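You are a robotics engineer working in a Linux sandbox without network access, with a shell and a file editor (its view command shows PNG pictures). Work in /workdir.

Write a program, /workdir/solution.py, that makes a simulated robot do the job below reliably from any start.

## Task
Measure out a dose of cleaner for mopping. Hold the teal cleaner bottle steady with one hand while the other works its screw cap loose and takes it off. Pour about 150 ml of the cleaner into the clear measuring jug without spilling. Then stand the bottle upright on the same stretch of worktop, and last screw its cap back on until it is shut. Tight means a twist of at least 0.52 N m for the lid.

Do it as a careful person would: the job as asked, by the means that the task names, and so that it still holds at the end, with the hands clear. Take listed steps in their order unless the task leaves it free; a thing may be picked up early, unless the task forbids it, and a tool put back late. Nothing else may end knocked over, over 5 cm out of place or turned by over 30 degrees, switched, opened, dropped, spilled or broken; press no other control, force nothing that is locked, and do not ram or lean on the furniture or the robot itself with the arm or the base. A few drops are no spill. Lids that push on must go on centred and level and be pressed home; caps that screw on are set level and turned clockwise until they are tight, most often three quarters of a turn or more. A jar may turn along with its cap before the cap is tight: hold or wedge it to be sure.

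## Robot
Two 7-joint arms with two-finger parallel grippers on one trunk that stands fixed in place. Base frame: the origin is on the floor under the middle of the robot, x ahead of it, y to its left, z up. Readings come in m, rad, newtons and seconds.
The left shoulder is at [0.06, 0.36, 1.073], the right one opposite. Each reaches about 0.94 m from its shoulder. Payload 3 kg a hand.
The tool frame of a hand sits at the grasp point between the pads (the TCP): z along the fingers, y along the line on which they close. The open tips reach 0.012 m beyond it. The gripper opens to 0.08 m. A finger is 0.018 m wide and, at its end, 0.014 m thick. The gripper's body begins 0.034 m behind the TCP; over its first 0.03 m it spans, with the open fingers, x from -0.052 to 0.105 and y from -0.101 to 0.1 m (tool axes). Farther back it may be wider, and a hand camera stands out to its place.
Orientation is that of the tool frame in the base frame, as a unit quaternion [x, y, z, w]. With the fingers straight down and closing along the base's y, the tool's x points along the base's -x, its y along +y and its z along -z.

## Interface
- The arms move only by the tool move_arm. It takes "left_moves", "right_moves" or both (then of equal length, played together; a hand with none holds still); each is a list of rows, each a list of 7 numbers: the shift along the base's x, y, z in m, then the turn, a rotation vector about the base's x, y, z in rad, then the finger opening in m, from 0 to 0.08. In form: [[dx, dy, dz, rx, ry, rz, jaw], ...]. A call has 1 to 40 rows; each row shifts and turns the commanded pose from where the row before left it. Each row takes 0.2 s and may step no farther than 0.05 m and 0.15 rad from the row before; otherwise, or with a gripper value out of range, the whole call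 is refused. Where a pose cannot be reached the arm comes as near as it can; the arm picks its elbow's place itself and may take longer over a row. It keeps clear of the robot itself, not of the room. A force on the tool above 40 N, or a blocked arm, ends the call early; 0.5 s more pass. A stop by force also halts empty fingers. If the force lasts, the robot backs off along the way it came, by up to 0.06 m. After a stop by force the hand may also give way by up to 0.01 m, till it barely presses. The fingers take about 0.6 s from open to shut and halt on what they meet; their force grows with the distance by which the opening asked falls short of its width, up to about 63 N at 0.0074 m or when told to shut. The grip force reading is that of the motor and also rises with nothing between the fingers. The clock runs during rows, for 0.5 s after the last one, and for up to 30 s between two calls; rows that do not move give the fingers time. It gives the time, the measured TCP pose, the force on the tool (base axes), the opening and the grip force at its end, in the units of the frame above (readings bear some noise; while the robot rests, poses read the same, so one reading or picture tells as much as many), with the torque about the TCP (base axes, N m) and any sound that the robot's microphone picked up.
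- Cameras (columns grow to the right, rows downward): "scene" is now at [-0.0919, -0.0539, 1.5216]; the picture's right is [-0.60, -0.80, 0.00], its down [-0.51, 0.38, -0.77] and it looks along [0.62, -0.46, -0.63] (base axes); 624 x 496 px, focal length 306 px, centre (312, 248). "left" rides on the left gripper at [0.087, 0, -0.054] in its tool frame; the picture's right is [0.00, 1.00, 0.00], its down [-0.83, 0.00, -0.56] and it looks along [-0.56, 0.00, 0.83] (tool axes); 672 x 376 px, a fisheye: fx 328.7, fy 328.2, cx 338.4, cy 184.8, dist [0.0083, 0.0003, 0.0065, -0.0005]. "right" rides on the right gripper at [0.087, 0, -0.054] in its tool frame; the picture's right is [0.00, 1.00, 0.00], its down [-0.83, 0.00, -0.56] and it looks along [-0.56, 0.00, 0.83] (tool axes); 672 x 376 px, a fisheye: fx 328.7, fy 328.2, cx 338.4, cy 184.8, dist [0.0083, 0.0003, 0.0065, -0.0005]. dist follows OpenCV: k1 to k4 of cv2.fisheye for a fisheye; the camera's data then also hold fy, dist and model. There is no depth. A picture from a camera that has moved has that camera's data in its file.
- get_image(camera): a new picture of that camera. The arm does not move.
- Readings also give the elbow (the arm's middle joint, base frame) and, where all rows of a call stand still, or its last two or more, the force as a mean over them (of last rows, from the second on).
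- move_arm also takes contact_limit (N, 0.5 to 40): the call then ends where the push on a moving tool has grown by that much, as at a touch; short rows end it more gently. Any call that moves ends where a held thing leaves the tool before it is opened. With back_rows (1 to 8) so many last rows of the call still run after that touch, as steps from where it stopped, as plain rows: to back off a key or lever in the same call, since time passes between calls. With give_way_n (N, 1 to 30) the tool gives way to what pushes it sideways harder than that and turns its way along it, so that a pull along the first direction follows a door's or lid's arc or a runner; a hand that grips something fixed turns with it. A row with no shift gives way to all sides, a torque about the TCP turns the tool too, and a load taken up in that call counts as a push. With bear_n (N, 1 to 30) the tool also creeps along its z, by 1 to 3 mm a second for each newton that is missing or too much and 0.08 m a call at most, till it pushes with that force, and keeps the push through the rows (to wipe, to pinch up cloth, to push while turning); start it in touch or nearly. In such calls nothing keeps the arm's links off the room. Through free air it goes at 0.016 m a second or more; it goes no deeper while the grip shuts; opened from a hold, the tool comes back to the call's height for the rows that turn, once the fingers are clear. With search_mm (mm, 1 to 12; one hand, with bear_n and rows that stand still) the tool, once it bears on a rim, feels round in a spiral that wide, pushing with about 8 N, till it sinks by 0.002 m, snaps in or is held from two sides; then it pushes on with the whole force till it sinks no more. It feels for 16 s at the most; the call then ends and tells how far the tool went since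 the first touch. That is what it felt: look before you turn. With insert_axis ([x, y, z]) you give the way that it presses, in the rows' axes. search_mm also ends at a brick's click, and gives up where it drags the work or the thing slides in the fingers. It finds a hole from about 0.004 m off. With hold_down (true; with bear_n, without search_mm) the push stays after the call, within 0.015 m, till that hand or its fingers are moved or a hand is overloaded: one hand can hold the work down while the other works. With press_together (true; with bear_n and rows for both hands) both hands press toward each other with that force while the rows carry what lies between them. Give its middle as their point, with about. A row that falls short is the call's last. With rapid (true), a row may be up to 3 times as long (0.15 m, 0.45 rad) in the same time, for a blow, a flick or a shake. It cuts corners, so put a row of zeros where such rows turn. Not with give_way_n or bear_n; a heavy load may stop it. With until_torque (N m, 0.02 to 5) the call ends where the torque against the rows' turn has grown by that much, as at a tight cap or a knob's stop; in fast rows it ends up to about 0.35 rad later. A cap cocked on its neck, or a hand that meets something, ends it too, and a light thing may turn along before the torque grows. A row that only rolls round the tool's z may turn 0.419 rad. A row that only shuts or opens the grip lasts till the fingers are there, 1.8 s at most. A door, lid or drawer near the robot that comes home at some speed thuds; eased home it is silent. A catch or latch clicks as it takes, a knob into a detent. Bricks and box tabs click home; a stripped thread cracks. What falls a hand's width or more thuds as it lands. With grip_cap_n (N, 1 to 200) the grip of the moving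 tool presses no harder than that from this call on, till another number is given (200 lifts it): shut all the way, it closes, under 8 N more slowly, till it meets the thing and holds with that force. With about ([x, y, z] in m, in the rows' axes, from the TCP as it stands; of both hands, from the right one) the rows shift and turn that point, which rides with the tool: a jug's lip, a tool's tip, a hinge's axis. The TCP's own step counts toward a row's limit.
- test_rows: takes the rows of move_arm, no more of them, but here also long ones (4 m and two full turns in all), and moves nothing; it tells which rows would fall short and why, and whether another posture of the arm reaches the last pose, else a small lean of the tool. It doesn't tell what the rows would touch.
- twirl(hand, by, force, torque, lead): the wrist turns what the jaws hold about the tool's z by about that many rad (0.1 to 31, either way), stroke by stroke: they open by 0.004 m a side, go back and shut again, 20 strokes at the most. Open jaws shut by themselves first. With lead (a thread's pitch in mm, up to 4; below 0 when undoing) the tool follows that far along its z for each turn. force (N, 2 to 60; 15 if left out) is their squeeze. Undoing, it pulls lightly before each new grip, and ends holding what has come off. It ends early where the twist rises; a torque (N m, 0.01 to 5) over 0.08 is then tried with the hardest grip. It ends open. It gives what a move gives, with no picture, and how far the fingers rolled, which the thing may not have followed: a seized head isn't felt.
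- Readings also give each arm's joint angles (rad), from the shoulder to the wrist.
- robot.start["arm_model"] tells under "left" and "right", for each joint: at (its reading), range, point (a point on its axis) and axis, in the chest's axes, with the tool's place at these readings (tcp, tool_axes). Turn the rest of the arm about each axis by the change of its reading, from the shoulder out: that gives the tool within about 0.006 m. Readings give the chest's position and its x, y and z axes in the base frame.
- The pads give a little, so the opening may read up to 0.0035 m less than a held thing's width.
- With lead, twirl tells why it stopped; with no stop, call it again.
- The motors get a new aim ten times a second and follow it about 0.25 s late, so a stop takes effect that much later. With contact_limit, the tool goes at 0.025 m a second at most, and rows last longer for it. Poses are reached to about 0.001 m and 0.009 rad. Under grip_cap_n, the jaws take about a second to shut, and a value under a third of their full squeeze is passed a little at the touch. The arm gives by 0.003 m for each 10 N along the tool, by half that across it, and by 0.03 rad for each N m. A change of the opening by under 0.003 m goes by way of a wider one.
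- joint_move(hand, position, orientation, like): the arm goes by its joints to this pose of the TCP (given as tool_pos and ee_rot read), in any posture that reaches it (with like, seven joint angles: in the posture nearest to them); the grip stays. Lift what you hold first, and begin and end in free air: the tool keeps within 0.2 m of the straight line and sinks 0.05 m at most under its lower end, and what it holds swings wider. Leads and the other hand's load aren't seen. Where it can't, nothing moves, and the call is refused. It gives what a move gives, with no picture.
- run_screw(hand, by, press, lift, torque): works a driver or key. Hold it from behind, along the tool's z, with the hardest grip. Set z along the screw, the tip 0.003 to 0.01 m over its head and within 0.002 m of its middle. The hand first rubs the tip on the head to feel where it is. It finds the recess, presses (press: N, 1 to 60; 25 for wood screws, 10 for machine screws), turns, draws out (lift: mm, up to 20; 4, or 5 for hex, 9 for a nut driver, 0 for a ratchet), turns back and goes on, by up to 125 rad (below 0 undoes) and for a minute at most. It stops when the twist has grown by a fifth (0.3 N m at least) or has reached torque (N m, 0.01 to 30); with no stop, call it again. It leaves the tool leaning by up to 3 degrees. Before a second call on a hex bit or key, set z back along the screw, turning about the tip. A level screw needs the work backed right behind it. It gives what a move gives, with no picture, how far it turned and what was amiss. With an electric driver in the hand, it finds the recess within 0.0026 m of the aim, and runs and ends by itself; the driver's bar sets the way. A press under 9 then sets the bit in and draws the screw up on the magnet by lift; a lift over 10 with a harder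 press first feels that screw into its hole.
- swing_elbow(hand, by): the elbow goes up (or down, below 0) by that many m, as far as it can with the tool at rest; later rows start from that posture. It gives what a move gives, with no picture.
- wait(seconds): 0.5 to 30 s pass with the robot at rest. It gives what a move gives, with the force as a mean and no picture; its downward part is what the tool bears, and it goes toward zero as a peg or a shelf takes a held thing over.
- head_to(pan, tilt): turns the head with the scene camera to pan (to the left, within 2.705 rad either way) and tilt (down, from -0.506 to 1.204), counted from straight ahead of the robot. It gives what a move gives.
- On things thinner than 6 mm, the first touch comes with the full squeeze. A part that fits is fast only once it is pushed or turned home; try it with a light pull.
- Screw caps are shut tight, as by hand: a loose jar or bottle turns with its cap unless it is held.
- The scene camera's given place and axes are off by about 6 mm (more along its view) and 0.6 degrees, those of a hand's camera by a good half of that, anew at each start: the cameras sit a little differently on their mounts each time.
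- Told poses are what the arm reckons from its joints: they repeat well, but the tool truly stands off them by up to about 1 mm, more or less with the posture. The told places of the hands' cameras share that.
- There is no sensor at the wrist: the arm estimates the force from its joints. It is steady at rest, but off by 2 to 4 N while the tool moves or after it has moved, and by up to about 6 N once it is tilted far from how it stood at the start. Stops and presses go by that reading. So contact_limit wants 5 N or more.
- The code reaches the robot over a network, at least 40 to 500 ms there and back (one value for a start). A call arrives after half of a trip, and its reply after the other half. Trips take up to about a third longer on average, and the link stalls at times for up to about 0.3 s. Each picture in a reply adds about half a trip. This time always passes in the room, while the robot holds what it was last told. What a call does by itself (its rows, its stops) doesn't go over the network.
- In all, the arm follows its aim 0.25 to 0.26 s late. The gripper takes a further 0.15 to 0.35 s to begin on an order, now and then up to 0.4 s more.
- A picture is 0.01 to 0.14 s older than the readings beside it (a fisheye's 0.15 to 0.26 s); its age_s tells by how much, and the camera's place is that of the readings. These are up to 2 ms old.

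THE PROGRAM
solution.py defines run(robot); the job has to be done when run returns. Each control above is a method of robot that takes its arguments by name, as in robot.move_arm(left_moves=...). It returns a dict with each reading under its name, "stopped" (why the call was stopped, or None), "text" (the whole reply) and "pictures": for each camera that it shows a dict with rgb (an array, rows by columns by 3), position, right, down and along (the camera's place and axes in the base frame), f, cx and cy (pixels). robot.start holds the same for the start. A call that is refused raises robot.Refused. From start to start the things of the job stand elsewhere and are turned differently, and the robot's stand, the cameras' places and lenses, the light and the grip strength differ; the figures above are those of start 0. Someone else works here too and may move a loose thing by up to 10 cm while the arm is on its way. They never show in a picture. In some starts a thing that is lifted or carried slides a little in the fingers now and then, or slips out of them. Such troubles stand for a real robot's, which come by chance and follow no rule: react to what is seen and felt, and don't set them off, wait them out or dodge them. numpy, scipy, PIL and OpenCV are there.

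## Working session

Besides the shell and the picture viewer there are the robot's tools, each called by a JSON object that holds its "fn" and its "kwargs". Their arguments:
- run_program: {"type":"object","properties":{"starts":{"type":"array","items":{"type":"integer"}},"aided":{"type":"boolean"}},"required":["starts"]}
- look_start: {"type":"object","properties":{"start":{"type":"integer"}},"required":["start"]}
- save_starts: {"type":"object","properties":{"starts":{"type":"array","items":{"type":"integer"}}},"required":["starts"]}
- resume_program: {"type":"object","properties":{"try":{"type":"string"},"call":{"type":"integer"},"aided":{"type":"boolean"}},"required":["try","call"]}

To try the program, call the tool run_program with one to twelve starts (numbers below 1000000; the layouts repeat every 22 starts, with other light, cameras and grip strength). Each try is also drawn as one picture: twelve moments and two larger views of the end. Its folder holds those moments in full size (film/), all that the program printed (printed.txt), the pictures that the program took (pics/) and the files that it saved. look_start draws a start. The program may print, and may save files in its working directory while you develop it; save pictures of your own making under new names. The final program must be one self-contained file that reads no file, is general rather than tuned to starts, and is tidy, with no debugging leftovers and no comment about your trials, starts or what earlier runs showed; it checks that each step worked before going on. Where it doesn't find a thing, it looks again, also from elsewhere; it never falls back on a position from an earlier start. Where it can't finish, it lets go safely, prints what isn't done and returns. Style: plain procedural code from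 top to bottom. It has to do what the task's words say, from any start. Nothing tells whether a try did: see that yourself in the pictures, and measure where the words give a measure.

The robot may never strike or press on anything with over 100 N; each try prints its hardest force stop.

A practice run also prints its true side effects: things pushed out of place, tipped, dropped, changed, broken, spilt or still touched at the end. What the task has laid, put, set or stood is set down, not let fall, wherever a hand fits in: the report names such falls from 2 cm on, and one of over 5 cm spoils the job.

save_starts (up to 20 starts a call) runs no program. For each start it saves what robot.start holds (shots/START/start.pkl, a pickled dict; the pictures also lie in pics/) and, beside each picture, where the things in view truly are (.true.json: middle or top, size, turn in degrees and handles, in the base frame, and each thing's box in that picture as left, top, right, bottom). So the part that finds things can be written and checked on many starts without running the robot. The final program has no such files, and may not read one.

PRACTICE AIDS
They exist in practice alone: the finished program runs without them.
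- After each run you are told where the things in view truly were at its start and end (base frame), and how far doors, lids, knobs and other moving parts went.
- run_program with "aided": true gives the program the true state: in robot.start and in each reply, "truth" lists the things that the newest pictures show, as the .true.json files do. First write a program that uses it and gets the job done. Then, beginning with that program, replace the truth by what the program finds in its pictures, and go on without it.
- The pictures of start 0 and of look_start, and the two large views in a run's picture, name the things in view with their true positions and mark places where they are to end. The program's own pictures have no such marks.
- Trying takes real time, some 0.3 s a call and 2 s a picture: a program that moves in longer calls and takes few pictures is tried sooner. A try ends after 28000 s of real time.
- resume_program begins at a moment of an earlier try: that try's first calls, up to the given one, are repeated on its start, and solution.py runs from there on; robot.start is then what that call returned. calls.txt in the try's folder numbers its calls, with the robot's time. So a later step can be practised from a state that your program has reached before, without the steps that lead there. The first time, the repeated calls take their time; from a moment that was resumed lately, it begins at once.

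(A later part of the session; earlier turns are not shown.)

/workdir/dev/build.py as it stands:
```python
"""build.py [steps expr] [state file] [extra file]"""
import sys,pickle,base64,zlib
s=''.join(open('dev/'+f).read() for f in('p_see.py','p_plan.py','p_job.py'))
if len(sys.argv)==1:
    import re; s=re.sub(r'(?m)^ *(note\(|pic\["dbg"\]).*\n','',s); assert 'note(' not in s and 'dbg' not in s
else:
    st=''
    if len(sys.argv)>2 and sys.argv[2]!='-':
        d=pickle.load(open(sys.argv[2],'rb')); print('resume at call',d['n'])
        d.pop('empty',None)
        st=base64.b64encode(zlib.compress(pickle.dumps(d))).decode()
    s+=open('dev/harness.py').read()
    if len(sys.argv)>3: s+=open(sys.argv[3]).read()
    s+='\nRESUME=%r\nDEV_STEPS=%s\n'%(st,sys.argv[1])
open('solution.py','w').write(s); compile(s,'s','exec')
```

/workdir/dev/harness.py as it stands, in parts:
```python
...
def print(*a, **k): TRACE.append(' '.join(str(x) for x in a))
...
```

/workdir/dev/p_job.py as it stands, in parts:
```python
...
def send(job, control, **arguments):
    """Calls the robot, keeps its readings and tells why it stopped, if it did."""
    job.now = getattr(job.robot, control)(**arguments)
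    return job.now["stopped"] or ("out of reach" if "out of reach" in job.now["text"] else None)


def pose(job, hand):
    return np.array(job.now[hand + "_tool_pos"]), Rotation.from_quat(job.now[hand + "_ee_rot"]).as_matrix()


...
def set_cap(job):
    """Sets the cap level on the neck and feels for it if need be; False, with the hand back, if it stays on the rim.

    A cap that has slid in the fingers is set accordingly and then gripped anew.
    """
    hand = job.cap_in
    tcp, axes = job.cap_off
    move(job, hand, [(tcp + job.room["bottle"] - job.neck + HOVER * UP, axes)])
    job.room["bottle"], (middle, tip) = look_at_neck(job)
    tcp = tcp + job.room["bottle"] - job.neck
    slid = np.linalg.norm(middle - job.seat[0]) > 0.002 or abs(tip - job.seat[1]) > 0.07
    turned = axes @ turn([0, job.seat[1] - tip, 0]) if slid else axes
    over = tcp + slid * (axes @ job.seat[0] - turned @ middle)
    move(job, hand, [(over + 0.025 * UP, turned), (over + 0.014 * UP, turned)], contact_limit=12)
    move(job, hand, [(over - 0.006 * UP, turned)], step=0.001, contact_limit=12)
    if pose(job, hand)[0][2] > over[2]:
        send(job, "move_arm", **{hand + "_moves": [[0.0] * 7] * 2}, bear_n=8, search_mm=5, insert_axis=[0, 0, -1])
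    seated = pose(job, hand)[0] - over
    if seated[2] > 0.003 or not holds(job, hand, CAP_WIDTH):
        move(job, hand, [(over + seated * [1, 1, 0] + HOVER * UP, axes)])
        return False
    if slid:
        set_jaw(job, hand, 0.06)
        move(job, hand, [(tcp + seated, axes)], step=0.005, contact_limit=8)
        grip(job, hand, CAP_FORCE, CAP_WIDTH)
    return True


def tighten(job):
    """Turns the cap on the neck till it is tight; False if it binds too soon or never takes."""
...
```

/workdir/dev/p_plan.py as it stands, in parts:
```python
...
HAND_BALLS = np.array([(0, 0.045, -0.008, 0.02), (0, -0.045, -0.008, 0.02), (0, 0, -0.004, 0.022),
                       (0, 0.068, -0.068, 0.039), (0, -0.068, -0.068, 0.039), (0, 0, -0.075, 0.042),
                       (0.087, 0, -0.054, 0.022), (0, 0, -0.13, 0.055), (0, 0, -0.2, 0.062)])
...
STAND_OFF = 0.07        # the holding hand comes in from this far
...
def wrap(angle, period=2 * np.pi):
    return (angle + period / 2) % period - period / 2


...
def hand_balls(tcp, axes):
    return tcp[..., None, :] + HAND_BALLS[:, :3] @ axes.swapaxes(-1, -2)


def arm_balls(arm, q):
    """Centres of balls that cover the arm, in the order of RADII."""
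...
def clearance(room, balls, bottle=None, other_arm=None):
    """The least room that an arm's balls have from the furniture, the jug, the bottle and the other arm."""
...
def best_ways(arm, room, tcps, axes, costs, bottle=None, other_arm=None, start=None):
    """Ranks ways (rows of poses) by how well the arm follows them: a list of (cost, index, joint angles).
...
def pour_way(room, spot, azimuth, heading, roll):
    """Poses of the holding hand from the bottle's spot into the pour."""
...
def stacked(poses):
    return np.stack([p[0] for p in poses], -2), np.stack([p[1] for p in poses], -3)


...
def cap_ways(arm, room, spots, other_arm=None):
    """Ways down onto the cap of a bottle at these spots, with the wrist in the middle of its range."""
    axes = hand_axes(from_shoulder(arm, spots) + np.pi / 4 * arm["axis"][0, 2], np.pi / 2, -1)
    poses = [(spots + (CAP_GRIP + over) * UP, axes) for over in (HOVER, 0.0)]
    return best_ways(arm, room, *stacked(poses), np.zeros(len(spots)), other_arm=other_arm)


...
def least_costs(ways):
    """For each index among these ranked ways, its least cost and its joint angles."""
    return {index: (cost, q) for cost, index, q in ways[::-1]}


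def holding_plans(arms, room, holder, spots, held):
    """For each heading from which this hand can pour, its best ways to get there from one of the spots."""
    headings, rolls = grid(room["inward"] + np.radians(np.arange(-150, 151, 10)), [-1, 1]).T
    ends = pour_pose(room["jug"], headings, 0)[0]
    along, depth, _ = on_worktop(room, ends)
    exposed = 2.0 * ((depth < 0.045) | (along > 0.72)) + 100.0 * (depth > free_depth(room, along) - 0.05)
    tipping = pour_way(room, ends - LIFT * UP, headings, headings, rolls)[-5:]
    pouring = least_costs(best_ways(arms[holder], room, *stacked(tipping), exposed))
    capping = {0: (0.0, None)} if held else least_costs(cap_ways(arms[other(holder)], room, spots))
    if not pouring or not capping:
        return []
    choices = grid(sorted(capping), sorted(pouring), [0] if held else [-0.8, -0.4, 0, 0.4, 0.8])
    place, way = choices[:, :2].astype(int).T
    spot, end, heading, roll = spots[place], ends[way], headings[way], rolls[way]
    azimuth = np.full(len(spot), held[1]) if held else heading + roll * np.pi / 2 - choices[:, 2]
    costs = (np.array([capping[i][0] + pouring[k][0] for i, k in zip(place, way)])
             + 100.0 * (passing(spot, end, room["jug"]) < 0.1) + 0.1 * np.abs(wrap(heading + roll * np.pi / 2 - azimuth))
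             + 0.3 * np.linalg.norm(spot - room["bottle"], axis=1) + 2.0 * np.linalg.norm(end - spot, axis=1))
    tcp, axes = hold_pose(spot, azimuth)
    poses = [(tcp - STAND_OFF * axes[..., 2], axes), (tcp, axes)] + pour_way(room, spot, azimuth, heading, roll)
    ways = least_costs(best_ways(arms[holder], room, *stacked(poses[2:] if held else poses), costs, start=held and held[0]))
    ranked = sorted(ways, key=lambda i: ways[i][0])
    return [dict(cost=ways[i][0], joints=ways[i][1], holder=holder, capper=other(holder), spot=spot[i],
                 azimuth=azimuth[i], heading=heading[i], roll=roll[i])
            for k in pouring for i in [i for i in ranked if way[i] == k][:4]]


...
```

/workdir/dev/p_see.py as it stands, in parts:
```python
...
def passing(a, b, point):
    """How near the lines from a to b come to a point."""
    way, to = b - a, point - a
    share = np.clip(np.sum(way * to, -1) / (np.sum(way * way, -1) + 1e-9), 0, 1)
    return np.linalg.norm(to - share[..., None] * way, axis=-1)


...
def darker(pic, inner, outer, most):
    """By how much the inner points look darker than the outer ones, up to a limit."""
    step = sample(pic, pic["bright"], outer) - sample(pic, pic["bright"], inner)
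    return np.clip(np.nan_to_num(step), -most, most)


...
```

```bash
cd /workdir && ls runs | tail -13 && python3 dev/c2.py 037; python3 dev/slide.py 037 | tail -30; grep -il "left the tool\|REFUSED\|CRASH\|Could not" runs/037_*/trace.txt
```

```text
036_start221
037_start301
037_start302
037_start303
037_start304
037_start305
037_start306
037_start307
037_start308
037_start309
037_start310
037_start311
037_start312
037_start301 off 1.1614 lid 1.158 | seat +0.0140 F -0.3  lidz 1.172 pre-offset [ 1. -1.] | seat -0.0056 F 2.9  lidz 1.153 pre-offset [0. 1.] rolled 4.084
037_start302 off 1.1617 lid 1.159 | seat +0.0140 F 0.6  lidz 1.173 pre-offset [-1.  1.] | seat -0.0062 F 4.0  lidz 1.153 pre-offset [-1.  1.] rolled 4.451
037_start303 off 1.1616 lid 1.158 | seat +0.0150 F 0.1  lidz 1.172 pre-offset [-3.  0.] | seat -0.0052 F 4.3  lidz 1.153 pre-offset [0. 1.] rolled 4.451
037_start304 off 1.1618 lid 1.158 | seat +0.0140 F 0.0  lidz 1.172 pre-offset [-5. -4.] | seat -0.0055 F 3.0  lidz 1.153 pre-offset [0. 1.] rolled 4.451
037_start305 off 1.1610 lid 1.158 | seat +0.0134 F 1.7  lidz 1.171 pre-offset [-4.  4.] | seat -0.0054 F 3.6  lidz 1.152 pre-offset [0. 0.] rolled 4.084
037_start306 off 1.1638 lid 1.16 | seat +0.0139 F 1.7  lidz 1.174 pre-offset [-2. -4.] | seat -0.0063 F 1.6  lidz 1.154 pre-offset [1. 0.] rolled 4.625
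037_start307 off 1.1611 lid 1.158 | seat +0.0137 F 1.5  lidz 1.171 pre-offset [0. 0.] | seat +0.0123 F 0.7 STOP lidz 1.17 pre-offset [0. 1.] rolled 5.306
037_start308 off 1.1613 lid 1.158 | seat +0.0138 F 1.7  lidz 1.172 pre-offset [-4.  0.] | seat -0.0057 F 2.3  lidz 1.153 pre-offset [-1.  1.] rolled 4.084
037_start309 off 1.1630 lid 1.159 | seat +0.0147 F 2.1  lidz 1.173 pre-offset [ 1. -1.] | seat -0.0063 F 3.5  lidz 1.153 pre-offset [-1. -1.] rolled 4.084
037_start310 off 1.1632 lid 1.159 | seat +0.0137 F 2.4  lidz 1.172 pre-offset [-1.  3.] | seat +0.0097 F -0.1 STOP lidz 1.168 pre-offset [-1.  1.] rolled 4.538
037_start311 off 1.1628 lid 1.16 | seat +0.0137 F 1.4  lidz 1.173 pre-offset [1. 0.] | seat -0.0071 F -1.5  lidz 1.153 pre-offset [ 0. -1.] rolled 5.411
037_start312 off 1.1625 lid 1.16 | seat +0.0146 F -0.3  lidz 1.175 pre-offset [-7.  0.] | seat -0.0063 F -0.3  lidz 1.154 pre-offset [-1.  0.] rolled 4.451
037_start301
  #60 splash<pour<measure_out cleaner bottle slid [-1.4 -0.3  2.7] tilt 55
  #72 splash<pour<measure_out cleaner bottle slid [-1.6 -0.2  6.2] tilt 55
037_start302
  #45 carry<carry_to_jug<measur cleaner bottle slid [-20.8  -0.9  -3.7] tilt 0
  #63 carry<carry_to_jug<measur lid slid [-1.  -2.1  0.9] tilt 32
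  #93 splash<pour<measure_out cleaner bottle slid [-2.2  0.2  6.1] tilt 55
  #96 splash<pour<measure_out cleaner bottle slid [-0.7 -0.3  4. ] tilt 55
  #116 travel<bring_cap<screw_ca lid slid [ 1.6  2.4 -0.5] tilt 12
037_start303
  #49 carry<carry_to_jug<measur cleaner bottle slid [-4.4  0.1  6.5] tilt 3
037_start304
  #69 splash<pour<measure_out cleaner bottle slid [-0.6  1.1  3.8] tilt 55
037_start305
  #82 carry<stand_bottle<measur cleaner bottle slid [-1.5  0.7  3.7] tilt 2
037_start306
037_start307
037_start308
  #48 carry<carry_to_jug<measur cleaner bottle slid [-2.   0.2  4.3] tilt 55
037_start309
037_start310
037_start311
037_start312
  #52 carry<carry_to_jug<measur cleaner bottle slid [-2.  -0.4  2.3] tilt 1
  #58 splash<pour<measure_out cleaner bottle slid [-0.9 -0.8  3.7] tilt 55
  #64 splash<pour<measure_out cleaner bottle slid [-1.8  1.   4.8] tilt 55
  #89 carry<carry_to_jug<measur cleaner bottle slid [-1.6 -0.4  3.4] tilt 55
  #104 splash<pour<measure_out cleaner bottle slid [-1.5  0.2  3.2] tilt 54
  #110 carry<stand_bottle<measur cleaner bottle slid [-1.6  0.3  3. ] tilt 5
```

View /workdir/runs/037_start312/film.png

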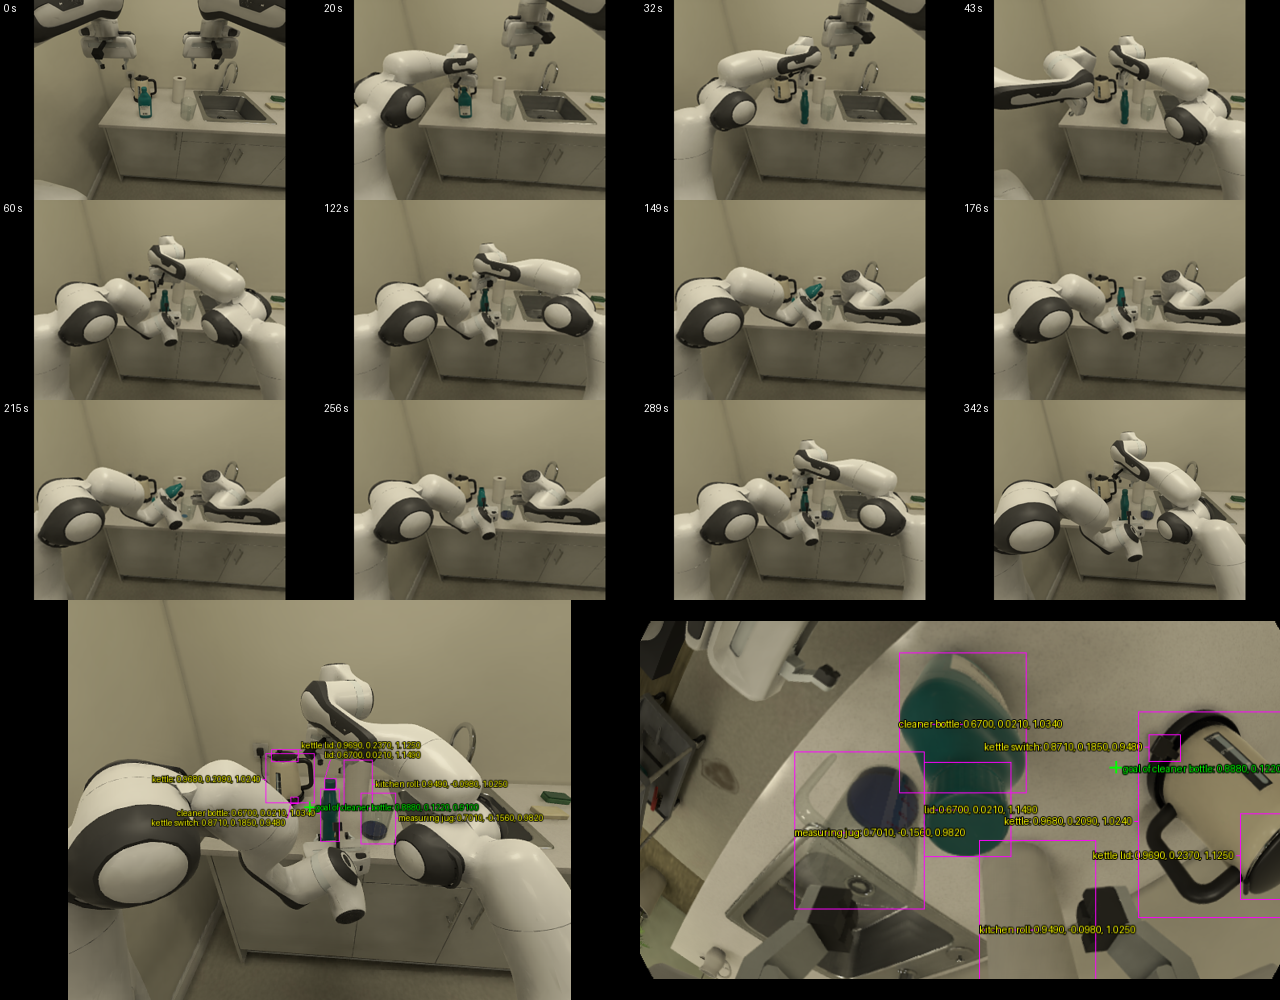

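```bash
cd /workdir && for s in 307 310; do echo == $s; awk '/done measure_out/{f=1} f' runs/037_start$s/trace.txt | cut -c1-330; done
```

```text
== 307
=== done measure_out at call 97
=== done stand_bottle at call 97
#98 jm right travel<bring_cap<screw_cap_on posture off 0.00  |c [0.613 0.079 1.034] y177 t0 |l [ 0.481 -0.157  1.17 ] y-125 t34
#99 jm right travel<bring_cap<screw_cap_on posture off 0.02  |l [ 0.518 -0.1    1.199] y-86 t30
#100 jm right travel<bring_cap<screw_cap_on posture off 0.06  |l [ 0.548 -0.042  1.215] y-40 t24
#101 jm right travel<bring_cap<screw_cap_on posture off 0.07  |l [0.574 0.011 1.218] y4 t17
#102 jm right travel<bring_cap<screw_cap_on posture off 0.02  |l [0.596 0.052 1.214] y45 t9
#103 jm right travel<bring_cap<screw_cap_on posture off 0.05  |l [0.613 0.08  1.203] y87 t0
#104 move_arm set_cap<screw_cap_on t220.6 r [0.6119, 0.0781, 1.2059] F [0.6, 0.8, 0.7] Tz 0.03 g 0.039  |l [0.613 0.079 1.203] y87 t0
#105 pic right look_at_neck<set_cap<screw_cap_on 
    neck [0.6123 0.0791 0.9101] (np.float64(0.9615384615384616), array([ 0.0013, -0.0005,  0.0034, -0.0073]))
#106 move_arm set_cap<screw_cap_on t222.8 r [0.6127, 0.0795, 1.1748] F [0.2, 0.2, 1.5] Tz 0.21 g 0.039  |l [0.613 0.08  1.171] y88 t0
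#107 move_arm set_cap<screw_cap_on t225.5 r [0.613, 0.0796, 1.1734] F [-1.6, 2.2, 0.7] Tz -0.06 g 0.039 ('stopped', "stopped in row 10 (right hand): the force on the tool changed by as much as was asked; the commanded pose now lies on the row's li")  |l [0.614 0.08  1.17 ] y88 t0
#108 move_arm set_cap<screw_cap_on t243.9 r [0.6085, 0.0807, 1.1562] F [6.9, -5.1, 11.1] Tz 0.04 g 0.039 ('the right tool went since the first touch', '[-0.0041, 0.0015, 0.0002]')  |c [0.611 0.08  1.035] y178 t1 |l [0.609 0.081 1.153] y87 t1
#109 move_arm set_jaw<tighten<screw_cap_on t245.2 r [0.6082, 0.081, 1.1563] F [7.2, -3.8, 10.9] Tz -0.1 g 0.0387  |l [0.609 0.082 1.153] y87 t1
#110 twirl tighten<screw_cap_on t284.3 r [0.6078, 0.081, 1.1551] F [-0.8, 0.0, 0.4] Tz 0.02 g 0.06 ('stopped', 'the twist at the wrist rose to the torque asked for') ('fingers rolled', '5.306') ('strokes', '5')  |c [0.613 0.079 1.035] y177 t1 |l [0.61  0.079 1.15 ] y180 t1
=== done screw_cap_on at call 110
#111 move_arm set_jaw<let_go_of_cap t285.4 r [0.6077, 0.081, 1.1552] F [-0.5, -0.1, 0.5] Tz 0.07 g 0.05 
#112 move_arm set_jaw<let_go_of_cap t286.6 r [0.6076, 0.081, 1.1553] F [-0.6, -0.1, 0.2] Tz 0.08 g 0.064 
#113 move_arm set_jaw<let_go_of_cap t287.8 r [0.6075, 0.081, 1.1553] F [-0.5, -0.3, 0.5] Tz -0.01 g 0.08  |l [0.611 0.079 1.15 ] y180 t1
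#114 move_arm draw_back<let_go_of_cap t291.4 r [0.6072, 0.0804, 1.225] F [-0.2, -0.4, 1.1] Tz 0.05 g 0.08 
=== done let_go_of_cap at call 114
#115 move_arm set_jaw<let_go_of_bottle t292.5 l [0.5932, 0.08, 1.0159] F [3.8, 0.5, 2.0] Tz 0.03 g 0.08  |c [0.616 0.079 1.034] y177 t0 |l [0.616 0.079 1.15 ] y180 t0
#116 move_arm draw_back<let_go_of_bottle t296.9 l [0.5031, 0.0854, 1.0154] F [2.9, -0.1, -1.7] Tz 0.14 g 0.08 
#117 pic left check_bottle<let_go_of_bottle 
#118 pic right check_bottle<let_go_of_bottle 
    bottle [0.6147 0.0791 0.9101] 176.8601 0.0024
=== done let_go_of_bottle at call 118
The jug holds about 149 ml of cleaner.
== 310
=== done measure_out at call 89
=== done stand_bottle at call 89
#90 jm left travel<bring_cap<screw_cap_on posture off 0.03  |l [0.647 0.056 1.219] y-28 t14
#91 jm left travel<bring_cap<screw_cap_on posture off 0.04  |l [0.693 0.247 1.203] y21 t0
#92 move_arm set_cap<screw_cap_on t210.2 l [0.6917, 0.2484, 1.209] F [-0.6, -0.4, 0.4] Tz 0.15 g 0.0389  |l [0.692 0.249 1.205] y21 t1
#93 pic left look_at_neck<set_cap<screw_cap_on 
    neck [0.692  0.2449 0.9142] (np.float64(0.7590361445783133), array([-0.0004,  0.0016,  0.0046,  0.0179]))
#94 move_arm set_cap<screw_cap_on t212.5 l [0.6925, 0.2467, 1.1769] F [-1.6, -0.9, 2.4] Tz -0.04 g 0.0389  |l [0.692 0.247 1.172] y21 t0
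#95 move_arm set_cap<screw_cap_on t215.4 l [0.6925, 0.2466, 1.1729] F [-0.3, 0.0, -0.1] Tz -0.09 g 0.0389 ('stopped', "stopped in row 12 (left hand): the force on the tool changed by as much as was asked; the commanded pose now lies on the row's lin")  |l [0.693 0.247 1.168] y21 t0
#96 move_arm set_cap<screw_cap_on t233.6 l [0.696, 0.2429, 1.1565] F [-6.1, 3.8, 9.7] Tz -0.02 g 0.0389 ('the left tool went since the first touch', '[0.0035, -0.0036, -0.0005]')  |c [0.696 0.244 1.034] y-7 t1 |l [0.696 0.243 1.153] y21 t1
#97 move_arm set_jaw<tighten<screw_cap_on t234.9 l [0.6958, 0.2424, 1.1565] F [-7.3, 3.9, 11.1] Tz 0.03 g 0.0381  |l [0.696 0.242 1.153] y21 t1
#98 twirl tighten<screw_cap_on t253.6 l [0.6948, 0.2423, 1.1542] F [-0.5, -0.1, 1.6] Tz -0.22 g 0.0585 ('stopped', 'the twist at the wrist rose to the torque asked for') ('fingers rolled', '4.538') ('strokes', '3')  |c [0.695 0.246 1.034] y-9 t0 |l [0.695 0.246 1.15 ] y111 t0
=== done screw_cap_on at call 98
#99 move_arm set_jaw<let_go_of_cap t254.6 l [0.6948, 0.2424, 1.1542] F [-0.7, -0.1, 1.7] Tz -0.19 g 0.0496 
#100 move_arm set_jaw<let_go_of_cap t255.5 l [0.6948, 0.2424, 1.1542] F [-0.9, -0.2, 2.0] Tz -0.18 g 0.0636 
#101 move_arm set_jaw<let_go_of_cap t256.5 l [0.6948, 0.2425, 1.1542] F [-0.8, -0.5, 2.1] Tz -0.22 g 0.0795 
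#102 move_arm draw_back<let_go_of_cap t260.1 l [0.6945, 0.2426, 1.2238] F [-0.4, 0.4, 1.5] Tz -0.18 g 0.0795 
=== done let_go_of_cap at call 102
#103 move_arm set_jaw<let_go_of_bottle t261.0 r [0.6735, 0.2492, 1.0188] F [0.6, 2.5, 2.9] Tz -0.46 g 0.0799  |c [0.694 0.246 1.034] y-9 t0 |l [0.694 0.246 1.15 ] y111 t0
#104 move_arm draw_back<let_go_of_bottle t265.4 r [0.5847, 0.263, 1.0186] F [0.6, 2.3, 3.4] Tz -0.54 g 0.0799 
#105 pic left check_bottle<let_go_of_bottle 
#106 pic right check_bottle<let_go_of_bottle 
    bottle [0.6935 0.2459 0.9142] 170.3539 0.0018
=== done let_go_of_bottle at call 106
The jug holds about 152 ml of cleaner.
```

```bash
cd /workdir && cp dev/p_job.py dev/p_job_v5.py && python3 - <<'E'
p='dev/p_job.py'; s=open(p).read()
old='''    if pose(job, hand)[0][2] > over[2]:
        send(job, "move_arm", **{hand + "_moves": [[0.0] * 7] * 2}, bear_n=8, search_mm=5, insert_axis=[0, 0, -1])
'''
new='''    for search in ({}, {"search_mm": 5}):
        if pose(job, hand)[0][2] > over[2]:
            send(job, "move_arm", **{hand + "_moves": [[0.0] * 7] * 8}, bear_n=8, insert_axis=[0, 0, -1], **search)
'''
assert old in s
open(p,'w').write(s.replace(old,new))
E
cat > dev/x20.py <<'E'

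def exp(job):
    hand=job.plan["capper"]
    job.robot.n=107
    send(job, "move_arm", **{hand + "_moves": [[0.0] * 7] * 8}, bear_n=8, insert_axis=[0, 0, -1])
    print(job.now['text'][:600])
    job.shut=tighten(job); print(job.shut)
E
python3 dev/build.py '[exp, let_go_of_cap, let_go_of_bottle]' runs/037_start307/state_stand_bottle.pkl dev/x20.py; sed -n 1,200p runs/037_start307/calls.txt | sed -n 100,112p | cut -c1-200; awk 'length>120' dev/p_see.py dev/p_plan.py dev/p_job.py | wc -l
```

```text
resume at call 97
100 214.3 s joint_move
101 216.1 s joint_move
102 217.8 s joint_move
103 219.6 s joint_move
104 220.6 s move_arm
105 220.7 s get_image
106 222.8 s move_arm
107 225.5 s move_arm
108 243.9 s move_arm
109 245.2 s move_arm
110 284.3 s twirl
111 285.4 s move_arm
112 286.6 s move_arm
7
```

{"fn": "resume_program", "kwargs": {"try": "037_start307", "call": 107, "aided": true}}

```text
start 307: the program ran to its end; ended at 273 s after 11 calls; force stops 0; side effects: none; picture: runs/038_start307/film.png
truly, at the start (base frame, m): cleaner bottle middle [0.681, 0.34, 1.034], turned -170.0 degrees; measuring jug middle [0.614, -0.147, 0.982], turned -34.0 degrees; left tea point worktop top [0.838, 0.122, 0.91], turned -90.0 degrees; lid middle [0.681, 0.34, 1.149], turned -170.0 degrees
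truly, at the end (base frame, m): cleaner bottle middle [0.613, 0.079, 1.034], turned 177.0 degrees; measuring jug middle [0.614, -0.147, 0.982], turned -34.0 degrees; left tea point worktop top [0.838, 0.122, 0.91], turned -90.0 degrees; lid middle [0.613, 0.079, 1.15], turned -15.0 degrees; kettle switch middle [0.821, 0.185, 0.948], turned to 0.0 degrees (shut 0.0, open 14.0); kettle lid middle [0.919, 0.237, 1.125], turned to -0.0 degrees (shut 0.0, open 82.0); kitchen roll middle [0.863, -0.098, 1.025], turned 180.0 degrees; kettle middle [0.918, 0.209, 1.024], turned -90.0 degrees
truly, parts that move: kettle lid turns from 0 (shut) to 82 (open) degrees: -0 at the start, -0 to -0 on the way, -0 at the end; kettle switch turns from 0 (shut) to 14 (open) degrees: 0 at the start, 0 to 0 on the way, 0 at the end
ml [] |
```

```bash
cd /workdir; cut -c1-330 runs/038_start307/trace.txt; grep -n "" dev/p_see.py dev/p_plan.py dev/p_job.py | awk -F: '{l=$0; sub(/^[^:]*:[^:]*:/,"",l); if (length(l)>120) print}'
```

```text
#108 move_arm exp t227.7 r [0.6127, 0.0792, 1.1593] F [1.4, 1.5, 1.7] Tz 0.09 g 0.039  |c [0.613 0.079 1.034] y177 t0 |l [0.613 0.08  1.156] y88 t0 |m [ 0.599 -0.137  0.982] y-34 t0
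t: 227.7
left_tool_pos: [0.5929, 0.0799, 1.0155]
left_ee_rot: [0.706, -0.02, 0.707, 0.019]
left_wrist_force: [2.4, 0.8, -0.9]
left_mean force: [3.13, 0.21, -0.18]
left_torque: [-0.53, -0.16, 0.09]
left_finger_gap: 0.0592
left_gripper_force: 61.5
left_joint angles: [0.461, 0.143, 0.171, 2.423, -2.491, 1.11, -0.36]
left_elbow: [0.1659, 0.2921, 1.374]
right_tool_pos: [0.6127, 0.0792, 1.1593]
right_ee_rot: [0.888, 0.459, 0.003, -0.001]
right_wrist_force: [1.4, 1.5, 1.7]
right_mean force: [-0.26, 1.63, 1.48]
right_torque: [-0.04, 0.19, 0.09]
right_finger_gap: 0.039
right_gripper_force: 18.7
right_j
#109 move_arm set_jaw<tighten<exp t229.0 r [0.6127, 0.0792, 1.1594] F [1.4, 1.6, 1.5] Tz 0.06 g 0.0387 
#110 twirl tighten<exp t260.2 r [0.6139, 0.0786, 1.1529] F [-1.4, 2.9, 1.7] Tz 0.08 g 0.06 ('stopped', 'the twist at the wrist rose to the torque asked for') ('fingers rolled', '7.679') ('strokes', '4')  |l [0.613 0.079 1.15 ] y-15 t0
True
=== done exp at call 110
#111 move_arm set_jaw<let_go_of_cap t261.4 r [0.6139, 0.0786, 1.1529] F [-1.4, 2.7, 1.5] Tz 0.1 g 0.05 
#112 move_arm set_jaw<let_go_of_cap t262.6 r [0.6139, 0.0786, 1.1528] F [-1.0, 2.6, 1.5] Tz 0.11 g 0.064 
#113 move_arm set_jaw<let_go_of_cap t263.8 r [0.6139, 0.0786, 1.1529] F [-1.2, 2.5, 1.5] Tz 0.09 g 0.08 
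#114 move_arm draw_back<let_go_of_cap t267.3 r [0.6136, 0.0785, 1.2229] F [0.7, 1.0, 0.2] Tz -0.02 g 0.08 
=== done let_go_of_cap at call 114
#115 move_arm set_jaw<let_go_of_bottle t268.5 l [0.5929, 0.0798, 1.0155] F [3.1, 0.8, 0.2] Tz -0.06 g 0.08 
#116 move_arm draw_back<let_go_of_bottle t272.9 l [0.5028, 0.0852, 1.0148] F [2.2, 1.2, 1.2] Tz 0.07 g 0.08 
#117 pic left check_bottle<let_go_of_bottle 
#118 pic right check_bottle<let_go_of_bottle 
    bottle [0.6127 0.0791 0.9101] 177.8084 0.0017
=== done let_go_of_bottle at call 118
dev/p_see.py:332:        return np.tanh(darker(pic, middle + (radius - 8e-4) * ring, middle + (radius + 8e-4) * ring, 3.0) / 0.6).mean(-1)
dev/p_plan.py:248:    apart = (np.linalg.norm(hand_balls(tcp, axes)[:, :, None] - swept, axis=-1).min(2) - HAND_BALLS[:, 3]).min(1) - 0.065
dev/p_plan.py:276:             + 100.0 * (passing(spot, end, room["jug"]) < 0.1) + 0.1 * np.abs(wrap(heading + roll * np.pi / 2 - azimuth))
dev/p_plan.py:280:    ways = least_costs(best_ways(arms[holder], room, *stacked(poses[2:] if held else poses), costs, start=held and held[0]))
dev/p_plan.py:296:    plans = [plan for holder in holders for plan in holding_plans(arms, room, holder, bottle[None] if held else spots, held)]
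dev/p_plan.py:364:            for more, _, over in cap_ways(arms[capper], room, room["bottle"][None], arm_balls(arms[holder], joints))[:1]:
dev/p_plan.py:384:        return np.minimum(clearance(room, balls, bottle, other_arm), np.minimum(own, hand[..., 2] - room["corner"][2]).min(-1))
```

```bash
cd /workdir && python3 - <<'E'
def rep(p,pairs):
    s=open(p).read()
    for a,b in pairs:
        assert s.count(a)==1,(p,a)
        s=s.replace(a,b)
    open(p,'w').write(s)
rep('dev/p_job.py',[('[[0.0] * 7] * 8}, bear_n=8','[[0.0] * 7] * 15}, bear_n=8')])
rep('dev/p_see.py',[('''        return np.tanh(darker(pic, middle + (radius - 8e-4) * ring, middle + (radius + 8e-4) * ring, 3.0) / 0.6).mean(-1)
''','''        inner, outer = middle + (radius - 8e-4) * ring, middle + (radius + 8e-4) * ring
        return np.tanh(darker(pic, inner, outer, 3.0) / 0.6).mean(-1)
''')])
rep('dev/p_plan.py',[
('''    apart = (np.linalg.norm(hand_balls(tcp, axes)[:, :, None] - swept, axis=-1).min(2) - HAND_BALLS[:, 3]).min(1) - 0.065
''','''    nearest = np.linalg.norm(hand_balls(tcp, axes)[:, :, None] - swept, axis=-1).min(2)
    apart = (nearest - HAND_BALLS[:, 3]).min(1) - 0.065
'''),
('''             + 100.0 * (passing(spot, end, room["jug"]) < 0.1) + 0.1 * np.abs(wrap(heading + roll * np.pi / 2 - azimuth))
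''','''             + 100.0 * (passing(spot, end, room["jug"]) < 0.1)
             + 0.1 * np.abs(wrap(heading + roll * np.pi / 2 - azimuth))
'''),
('''    poses = [(tcp - STAND_OFF * axes[..., 2], axes), (tcp, axes)] + pour_way(room, spot, azimuth, heading, roll)
    ways = least_costs(best_ways(arms[holder], room, *stacked(poses[2:] if held else poses), costs, start=held and held[0]))
''','''    poses = [] if held else [(tcp - STAND_OFF * axes[..., 2], axes), (tcp, axes)]
    poses += pour_way(room, spot, azimuth, heading, roll)
    ways = least_costs(best_ways(arms[holder], room, *stacked(poses), costs, start=held and held[0]))
'''),
('''    plans = [plan for holder in holders for plan in holding_plans(arms, room, holder, bottle[None] if held else spots, held)]
''','''    spots = bottle[None] if held else spots
    plans = [plan for holder in holders for plan in holding_plans(arms, room, holder, spots, held)]
'''),
('''            for more, _, over in cap_ways(arms[capper], room, room["bottle"][None], arm_balls(arms[holder], joints))[:1]:
''','''            holding = arm_balls(arms[holder], joints)
            for more, _, over in cap_ways(arms[capper], room, room["bottle"][None], holding)[:1]:
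'''),
('''        return np.minimum(clearance(room, balls, bottle, other_arm), np.minimum(own, hand[..., 2] - room["corner"][2]).min(-1))
''','''        free = np.minimum(own, hand[..., 2] - room["corner"][2]).min(-1)
        return np.minimum(clearance(room, balls, bottle, other_arm), free)
''')])
E
python3 dev/build.py && wc -l solution.py && awk 'length>120' solution.py | wc -l; python3 -m pyflakes solution.py 2>&1 | head; python3 - <<'E'
import ast,re
s=open('/workdir/solution.py').read()
t=ast.parse(s)
names=[n.name for n in t.body if isinstance(n,(ast.FunctionDef,ast.ClassDef))]
for n in t.body:
    if isinstance(n,ast.Assign):
        for x in ast.walk(n.targets[0]):
            if isinstance(x,ast.Name): names.append(x.id)
print([n for n in names if len(re.findall(r'\b'+n+r'\b',s))<2])
# unused locals
for f in ast.walk(t):
    if isinstance(f,ast.FunctionDef):
        st={x.id for x in ast.walk(f) if isinstance(x,ast.Name) and isinstance(x.ctx,ast.Store)}|{a.arg for a in f.args.args}
        ld={x.id for x in ast.walk(f) if isinstance(x,ast.Name) and isinstance(x.ctx,ast.Load)}
        u=st-ld-{'_'}
        if u: print(f.name,u)
E
```

```text
1545 solution.py
0
python3.13: No module named pyflakes
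['run']
```

{"fn": "run_program", "kwargs": {"starts": [313,314,315,316,317,318,319,320,321,322,323,324]}}

```text
start 313: the program ran to its end; ended at 308 s after 110 calls; force stops 0; side effects: none; picture: runs/039_start313/film.png
truly, at the start (base frame, m): cleaner bottle middle [0.575, 0.141, 1.034], turned -34.0 degrees; measuring jug middle [0.751, -0.083, 0.982], turned -49.0 degrees; left tea point worktop top [0.838, 0.122, 0.91], turned -90.0 degrees; lid middle [0.575, 0.141, 1.149], turned -34.0 degrees; kettle lid middle [0.919, 0.237, 1.125], turned to -0.0 degrees (shut 0.0, open 82.0)
truly, at the end (base frame, m): cleaner bottle middle [0.609, 0.08, 1.034], turned 31.0 degrees; measuring jug middle [0.751, -0.083, 0.982], turned -49.0 degrees; left tea point worktop top [0.838, 0.122, 0.91], turned -90.0 degrees; lid middle [0.609, 0.08, 1.15], turned 141.0 degrees; kettle switch middle [0.821, 0.185, 0.948], turned to 0.0 degrees (shut 0.0, open 14.0); kettle lid middle [0.919, 0.237, 1.125], turned to -0.0 degrees (shut 0.0, open 82.0); kettle middle [0.918, 0.209, 1.024], turned -90.0 degrees
truly, parts that move: kettle lid turns from 0 (shut) to 82 (open) degrees: -0 at the start, -0 to -0 on the way, -0 at the end; kettle switch turns from 0 (shut) to 14 (open) degrees: 0 at the start, 0 to 0 on the way, 0 at the end
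The jug holds about 146 ml of cleaner.

start 314: the program ran to its end; ended at 422 s after 165 calls; force stops 0; side effects: none; picture: runs/039_start314/film.png
truly, at the start (base frame, m): cleaner bottle middle [0.614, 0.323, 1.034], turned 112.0 degrees; measuring jug middle [0.789, -0.092, 0.982], turned -11.0 degrees; left tea point worktop top [0.888, 0.072, 0.91], turned -90.0 degrees; lid middle [0.614, 0.323, 1.149], turned 112.0 degrees
truly, at the end (base frame, m): cleaner bottle middle [0.659, 0.057, 1.034], turned 144.0 degrees; measuring jug middle [0.789, -0.092, 0.982], turned -11.0 degrees; left tea point worktop top [0.888, 0.072, 0.91], turned -90.0 degrees; lid middle [0.659, 0.057, 1.15], turned -115.0 degrees; kettle switch middle [0.871, 0.135, 0.948], turned to 0.0 degrees (shut 0.0, open 14.0); kettle lid middle [0.969, 0.187, 1.125], turned to -0.0 degrees (shut 0.0, open 82.0); kettle middle [0.968, 0.159, 1.024], turned -90.0 degrees; kettle base middle [0.968, 0.19, 0.921], turned -90.0 degrees
truly, parts that move: kettle lid turns from 0 (shut) to 82 (open) degrees: -0 at the start, -0 to -0 on the way, -0 at the end; kettle switch turns from 0 (shut) to 14 (open) degrees: 0 at the start, 0 to 0 on the way, 0 at the end
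The jug holds about 154 ml of cleaner.

start 315: the program ran to its end; ended at 301 s after 116 calls; force stops 0; side effects: none; picture: runs/039_start315/film.png
truly, at the start (base frame, m): cleaner bottle middle [0.591, 0.196, 1.034], turned -178.0 degrees; measuring jug middle [0.624, -0.063, 0.982], turned 102.0 degrees; left tea point worktop top [0.838, 0.122, 0.91], turned -90.0 degrees; lid middle [0.591, 0.196, 1.149], turned -178.0 degrees; kettle lid middle [0.919, 0.237, 1.125], turned to -0.0 degrees (shut 0.0, open 82.0)
truly, at the end (base frame, m): cleaner bottle middle [0.611, 0.115, 1.034], turned 167.0 degrees; measuring jug middle [0.624, -0.063, 0.982], turned 102.0 degrees; left tea point worktop top [0.838, 0.122, 0.91], turned -90.0 degrees; lid middle [0.611, 0.115, 1.15], turned -91.0 degrees; kettle switch middle [0.821, 0.185, 0.948], turned to 0.0 degrees (shut 0.0, open 14.0); kettle lid middle [0.919, 0.237, 1.125], turned to -0.0 degrees (shut 0.0, open 82.0); kettle middle [0.918, 0.209, 1.024], turned -90.0 degrees; kettle base middle [0.918, 0.24, 0.921], turned -90.0 degrees
truly, parts that move: kettle lid turns from 0 (shut) to 82 (open) degrees: -0 at the start, -0 to -0 on the way, -0 at the end; kettle switch turns from 0 (shut) to 14 (open) degrees: 0 at the start, 0 to 0 on the way, 0 at the end
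The jug holds about 147 ml of cleaner.

start 316: the program ran to its end; ended at 416 s after 187 calls; force stops 0; side effects: none; picture: runs/039_start316/film.png
truly, at the start (base frame, m): cleaner bottle middle [0.677, 0.331, 1.034], turned -150.0 degrees; measuring jug middle [0.654, -0.173, 0.982], turned -9.0 degrees; left tea point worktop top [0.838, 0.072, 0.91], turned -90.0 degrees; lid middle [0.677, 0.331, 1.149], turned -150.0 degrees
truly, at the end (base frame, m): cleaner bottle middle [0.607, 0.035, 1.034], turned 174.0 degrees; measuring jug middle [0.654, -0.173, 0.982], turned -9.0 degrees; left tea point worktop top [0.838, 0.072, 0.91], turned -90.0 degrees; lid middle [0.607, 0.035, 1.15], turned -84.0 degrees; kettle switch middle [0.821, 0.135, 0.948], turned to 0.0 degrees (shut 0.0, open 14.0); kettle lid middle [0.919, 0.187, 1.125], turned to -0.0 degrees (shut 0.0, open 82.0); kettle middle [0.918, 0.159, 1.024], turned -90.0 degrees
truly, parts that move: kettle lid turns from 0 (shut) to 82 (open) degrees: -0 at the start, -0 to -0 on the way, -0 at the end; kettle switch turns from 0 (shut) to 14 (open) degrees: 0 at the start, 0 to 0 on the way, 0 at the end
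The jug holds about 145 ml of cleaner.

start 317: the program ran to its end; ended at 290 s after 114 calls; force stops 0; side effects: none; picture: runs/039_start317/film.png
truly, at the start (base frame, m): cleaner bottle middle [0.602, 0.193, 1.034], turned 176.0 degrees; measuring jug middle [0.649, -0.077, 0.982], turned -17.0 degrees; left tea point worktop top [0.838, 0.122, 0.91], turned -90.0 degrees; lid middle [0.602, 0.193, 1.149], turned 176.0 degrees
truly, at the end (base frame, m): cleaner bottle middle [0.612, 0.139, 1.034], turned 168.0 degrees; measuring jug middle [0.649, -0.077, 0.982], turned -17.0 degrees; left tea point worktop top [0.838, 0.122, 0.91], turned -90.0 degrees; lid middle [0.612, 0.139, 1.149], turned -109.0 degrees; kettle switch middle [0.821, 0.185, 0.948], turned to 0.0 degrees (shut 0.0, open 14.0); kettle lid middle [0.919, 0.237, 1.125], turned to -0.0 degrees (shut 0.0, open 82.0); kettle middle [0.918, 0.209, 1.024], turned -90.0 degrees; kettle base middle [0.918, 0.24, 0.921], turned -90.0 degrees
truly, parts that move: kettle lid turns from 0 (shut) to 82 (open) degrees: -0 at the start, -0 to -0 on the way, -0 at the end; kettle switch turns from 0 (shut) to 14 (open) degrees: 0 at the start, 0 to 0 on the way, 0 at the end
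The jug holds about 150 ml of cleaner.

start 318: the program ran to its end; ended at 279 s after 106 calls; force stops 0; side effects: none; picture: runs/039_start318/film.png
truly, at the start (base frame, m): cleaner bottle middle [0.841, 0.405, 1.034], turned 42.0 degrees; measuring jug middle [0.722, -0.107, 0.982], turned -150.0 degrees; left tea point worktop top [0.888, 0.072, 0.91], turned -90.0 degrees; lid middle [0.841, 0.405, 1.149], turned 42.0 degrees
truly, at the end (base frame, m): cleaner bottle middle [0.708, 0.15, 1.034], turned -23.0 degrees; measuring jug middle [0.722, -0.107, 0.982], turned -150.0 degrees; left tea point worktop top [0.888, 0.072, 0.91], turned -90.0 degrees; lid middle [0.708, 0.15, 1.149], turned 12.0 degrees; kettle switch middle [0.871, 0.135, 0.948], turned to 0.0 degrees (shut 0.0, open 14.0); kettle lid middle [0.969, 0.187, 1.125], turned to -0.0 degrees (shut 0.0, open 82.0); kettle middle [0.968, 0.159, 1.024], turned -90.0 degrees; kettle base middle [0.968, 0.19, 0.921], turned -90.0 degrees; kitchen roll middle [1.058, -0.028, 1.025], turned -180.0 degrees
truly, parts that move: kettle lid turns from 0 (shut) to 82 (open) degrees: -0 at the start, -0 to -0 on the way, -0 at the end; kettle switch turns from 0 (shut) to 14 (open) degrees: 0 at the start, 0 to 0 on the way, 0 at the end
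The jug holds about 151 ml of cleaner.

start 319: the program ran to its end; ended at 340 s after 111 calls; force stops 0; side effects: none; picture: runs/039_start319/film.png
truly, at the start (base frame, m): cleaner bottle middle [0.701, 0.341, 1.034], turned -177.0 degrees; measuring jug middle [0.66, -0.18, 0.982], turned 36.0 degrees; left tea point worktop top [0.838, 0.072, 0.91], turned -90.0 degrees; lid middle [0.701, 0.341, 1.149], turned -177.0 degrees
truly, at the end (base frame, m): cleaner bottle middle [0.614, 0.037, 1.034], turned -173.0 degrees; measuring jug middle [0.66, -0.18, 0.982], turned 36.0 degrees; left tea point worktop top [0.838, 0.072, 0.91], turned -90.0 degrees; lid middle [0.614, 0.037, 1.15], turned 1.0 degrees; kettle switch middle [0.821, 0.135, 0.948], turned to 0.0 degrees (shut 0.0, open 14.0); kettle lid middle [0.919, 0.187, 1.125], turned to -0.0 degrees (shut 0.0, open 82.0); kettle middle [0.918, 0.159, 1.024], turned -90.0 degrees; kitchen roll middle [0.938, -0.148, 1.025], turned -180.0 degrees
truly, parts that move: kettle lid turns from 0 (shut) to 82 (open) degrees: -0 at the start, -0 to -0 on the way, -0 at the end; kettle switch turns from 0 (shut) to 14 (open) degrees: 0 at the start, 0 to 0 on the way, 0 at the end
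The jug holds about 147 ml of cleaner.

start 320: the program ran to its end; ended at 305 s after 116 calls; force stops 0; side effects: none; picture: runs/039_start320/film.png
truly, at the start (base frame, m): cleaner bottle middle [0.713, 0.04, 1.034], turned 38.0 degrees; measuring jug middle [0.684, -0.223, 0.982], turned -175.0 degrees; left tea point worktop top [0.838, -0.078, 0.91], turned -90.0 degrees; lid middle [0.713, 0.04, 1.149], turned 38.0 degrees
truly, at the end (base frame, m): cleaner bottle middle [0.613, -0.001, 1.034], turned 26.0 degrees; measuring jug middle [0.684, -0.223, 0.982], turned -175.0 degrees; left tea point worktop top [0.838, -0.078, 0.91], turned -90.0 degrees; lid middle [0.613, -0.001, 1.15], turned 120.0 degrees; kettle switch middle [0.821, -0.015, 0.948], turned to 0.0 degrees (shut 0.0, open 14.0); kettle lid middle [0.919, 0.037, 1.125], turned to -0.0 degrees (shut 0.0, open 82.0); kettle middle [0.918, 0.009, 1.024], turned -90.0 degrees; kettle base middle [0.918, 0.04, 0.921], turned -90.0 degrees
truly, parts that move: kettle lid turns from 0 (shut) to 82 (open) degrees: -0 at the start, -0 to -0 on the way, -0 at the end; kettle switch turns from 0 (shut) to 14 (open) degrees: 0 at the start, 0 to 0 on the way, 0 at the end
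The jug holds about 151 ml of cleaner.

start 321: the program ran to its end; ended at 307 s after 119 calls; force stops 0; side effects: none; picture: runs/039_start321/film.png
truly, at the start (base frame, m): cleaner bottle middle [0.674, 0.163, 1.034], turned 7.0 degrees; measuring jug middle [0.679, -0.073, 0.982], turned 88.0 degrees; left tea point worktop top [0.838, 0.122, 0.91], turned -90.0 degrees; lid middle [0.674, 0.163, 1.149], turned 7.0 degrees
truly, at the end (base frame, m): cleaner bottle middle [0.615, 0.1, 1.034], turned 19.0 degrees; measuring jug middle [0.679, -0.073, 0.982], turned 88.0 degrees; left tea point worktop top [0.838, 0.122, 0.91], turned -90.0 degrees; lid middle [0.615, 0.1, 1.149], turned -171.0 degrees; kettle switch middle [0.821, 0.185, 0.948], turned to 0.0 degrees (shut 0.0, open 14.0); kettle lid middle [0.919, 0.237, 1.125], turned to -0.0 degrees (shut 0.0, open 82.0); kitchen roll middle [0.875, -0.098, 1.025], turned 180.0 degrees; kettle middle [0.918, 0.209, 1.024], turned -90.0 degrees; kettle base middle [0.918, 0.24, 0.921], turned -90.0 degrees
truly, parts that move: kettle lid turns from 0 (shut) to 82 (open) degrees: -0 at the start, -0 to -0 on the way, -0 at the end; kettle switch turns from 0 (shut) to 14 (open) degrees: 0 at the start, 0 to 0 on the way, 0 at the end
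The jug holds about 148 ml of cleaner.

start 322: the program ran to its end; ended at 381 s after 152 calls; force stops 0; side effects: none; picture: runs/039_start322/film.png
truly, at the start (base frame, m): cleaner bottle middle [0.586, 0.273, 1.034], turned 108.0 degrees; measuring jug middle [0.603, -0.157, 0.982], turned 98.0 degrees; left tea point worktop top [0.838, 0.072, 0.91], turned -90.0 degrees; lid middle [0.586, 0.273, 1.149], turned 108.0 degrees
truly, at the end (base frame, m): cleaner bottle middle [0.608, 0.031, 1.034], turned 180.0 degrees; measuring jug middle [0.603, -0.157, 0.982], turned 98.0 degrees; lid middle [0.608, 0.031, 1.149], turned -63.0 degrees; kettle switch middle [0.821, 0.135, 0.948], turned to 0.0 degrees (shut 0.0, open 14.0); kettle lid middle [0.919, 0.187, 1.125], turned to -0.0 degrees (shut 0.0, open 82.0); kettle middle [0.918, 0.159, 1.024], turned -90.0 degrees
truly, parts that move: kettle lid turns from 0 (shut) to 82 (open) degrees: -0 at the start, -0 to -0 on the way, -0 at the end; kettle switch turns from 0 (shut) to 14 (open) degrees: 0 at the start, 0 to 0 on the way, 0 at the end
The jug holds about 149 ml of cleaner.

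start 323: the program ran to its end; ended at 330 s after 107 calls; force stops 0; side effects: none; picture: runs/039_start323/film.png
truly, at the start (base frame, m): cleaner bottle middle [0.595, 0.021, 1.034], turned 68.0 degrees; measuring jug middle [0.727, -0.209, 0.982], turned 92.0 degrees; left tea point worktop top [0.838, 0.122, 0.91], turned -90.0 degrees; lid middle [0.595, 0.021, 1.149], turned 68.0 degrees; kettle lid middle [0.919, 0.237, 1.125], turned to -0.0 degrees (shut 0.0, open 82.0); kettle switch middle [0.821, 0.185, 0.948], turned to 0.0 degrees (shut 0.0, open 14.0); kettle middle [0.918, 0.209, 1.024], turned -90.0 degrees
truly, at the end (base frame, m): cleaner bottle middle [0.609, -0.05, 1.034], turned 33.0 degrees; measuring jug middle [0.727, -0.209, 0.982], turned 92.0 degrees; left tea point worktop top [0.838, 0.122, 0.91], turned -90.0 degrees; lid middle [0.609, -0.05, 1.149], turned 117.0 degrees; kitchen roll middle [0.968, -0.098, 1.025], turned 180.0 degrees; kettle switch middle [0.821, 0.185, 0.948], turned to 0.0 degrees (shut 0.0, open 14.0); kettle lid middle [0.919, 0.237, 1.125], turned to -0.0 degrees (shut 0.0, open 82.0)
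truly, parts that move: kettle lid turns from 0 (shut) to 82 (open) degrees: -0 at the start, -0 to -0 on the way, -0 at the end; kettle switch turns from 0 (shut) to 14 (open) degrees: 0 at the start, 0 to 0 on the way, 0 at the end
The jug holds about 149 ml of cleaner.

start 324: the program ran to its end; ended at 292 s after 114 calls; force stops 0; side effects: none; picture: runs/039_start324/film.png
truly, at the start (base frame, m): cleaner bottle middle [0.629, -0.018, 1.034], turned -135.0 degrees; measuring jug middle [0.885, -0.166, 0.982], turned -154.0 degrees; left tea point worktop top [0.838, 0.122, 0.91], turned -90.0 degrees; lid middle [0.629, -0.018, 1.149], turned -135.0 degrees
truly, at the end (base frame, m): cleaner bottle middle [0.692, -0.102, 1.034], turned -143.0 degrees; measuring jug middle [0.885, -0.166, 0.982], turned -154.0 degrees; left tea point worktop top [0.838, 0.122, 0.91], turned -90.0 degrees; lid middle [0.692, -0.102, 1.15], turned -38.0 degrees; kettle switch middle [0.821, 0.185, 0.948], turned to 0.0 degrees (shut 0.0, open 14.0); kettle lid middle [0.919, 0.237, 1.125], turned to -0.0 degrees (shut 0.0, open 82.0); kitchen roll middle [1.067, -0.098, 1.025], turned 180.0 degrees
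truly, parts that move: kettle switch turns from 0 (shut) to 14 (open) degrees: 0 at the start, 0 to 0 on the way, 0 at the end; kettle lid turns from 0 (shut) to 82 (open) degrees: -0 at the start, -0 to -0 on the way, -0 at the end; tap spout turns from 0 (shut) to 60 (open) degrees: 0 at the start, 0 to 0 on the way, 0 at the end
The jug holds about 147 ml of cleaner.
```

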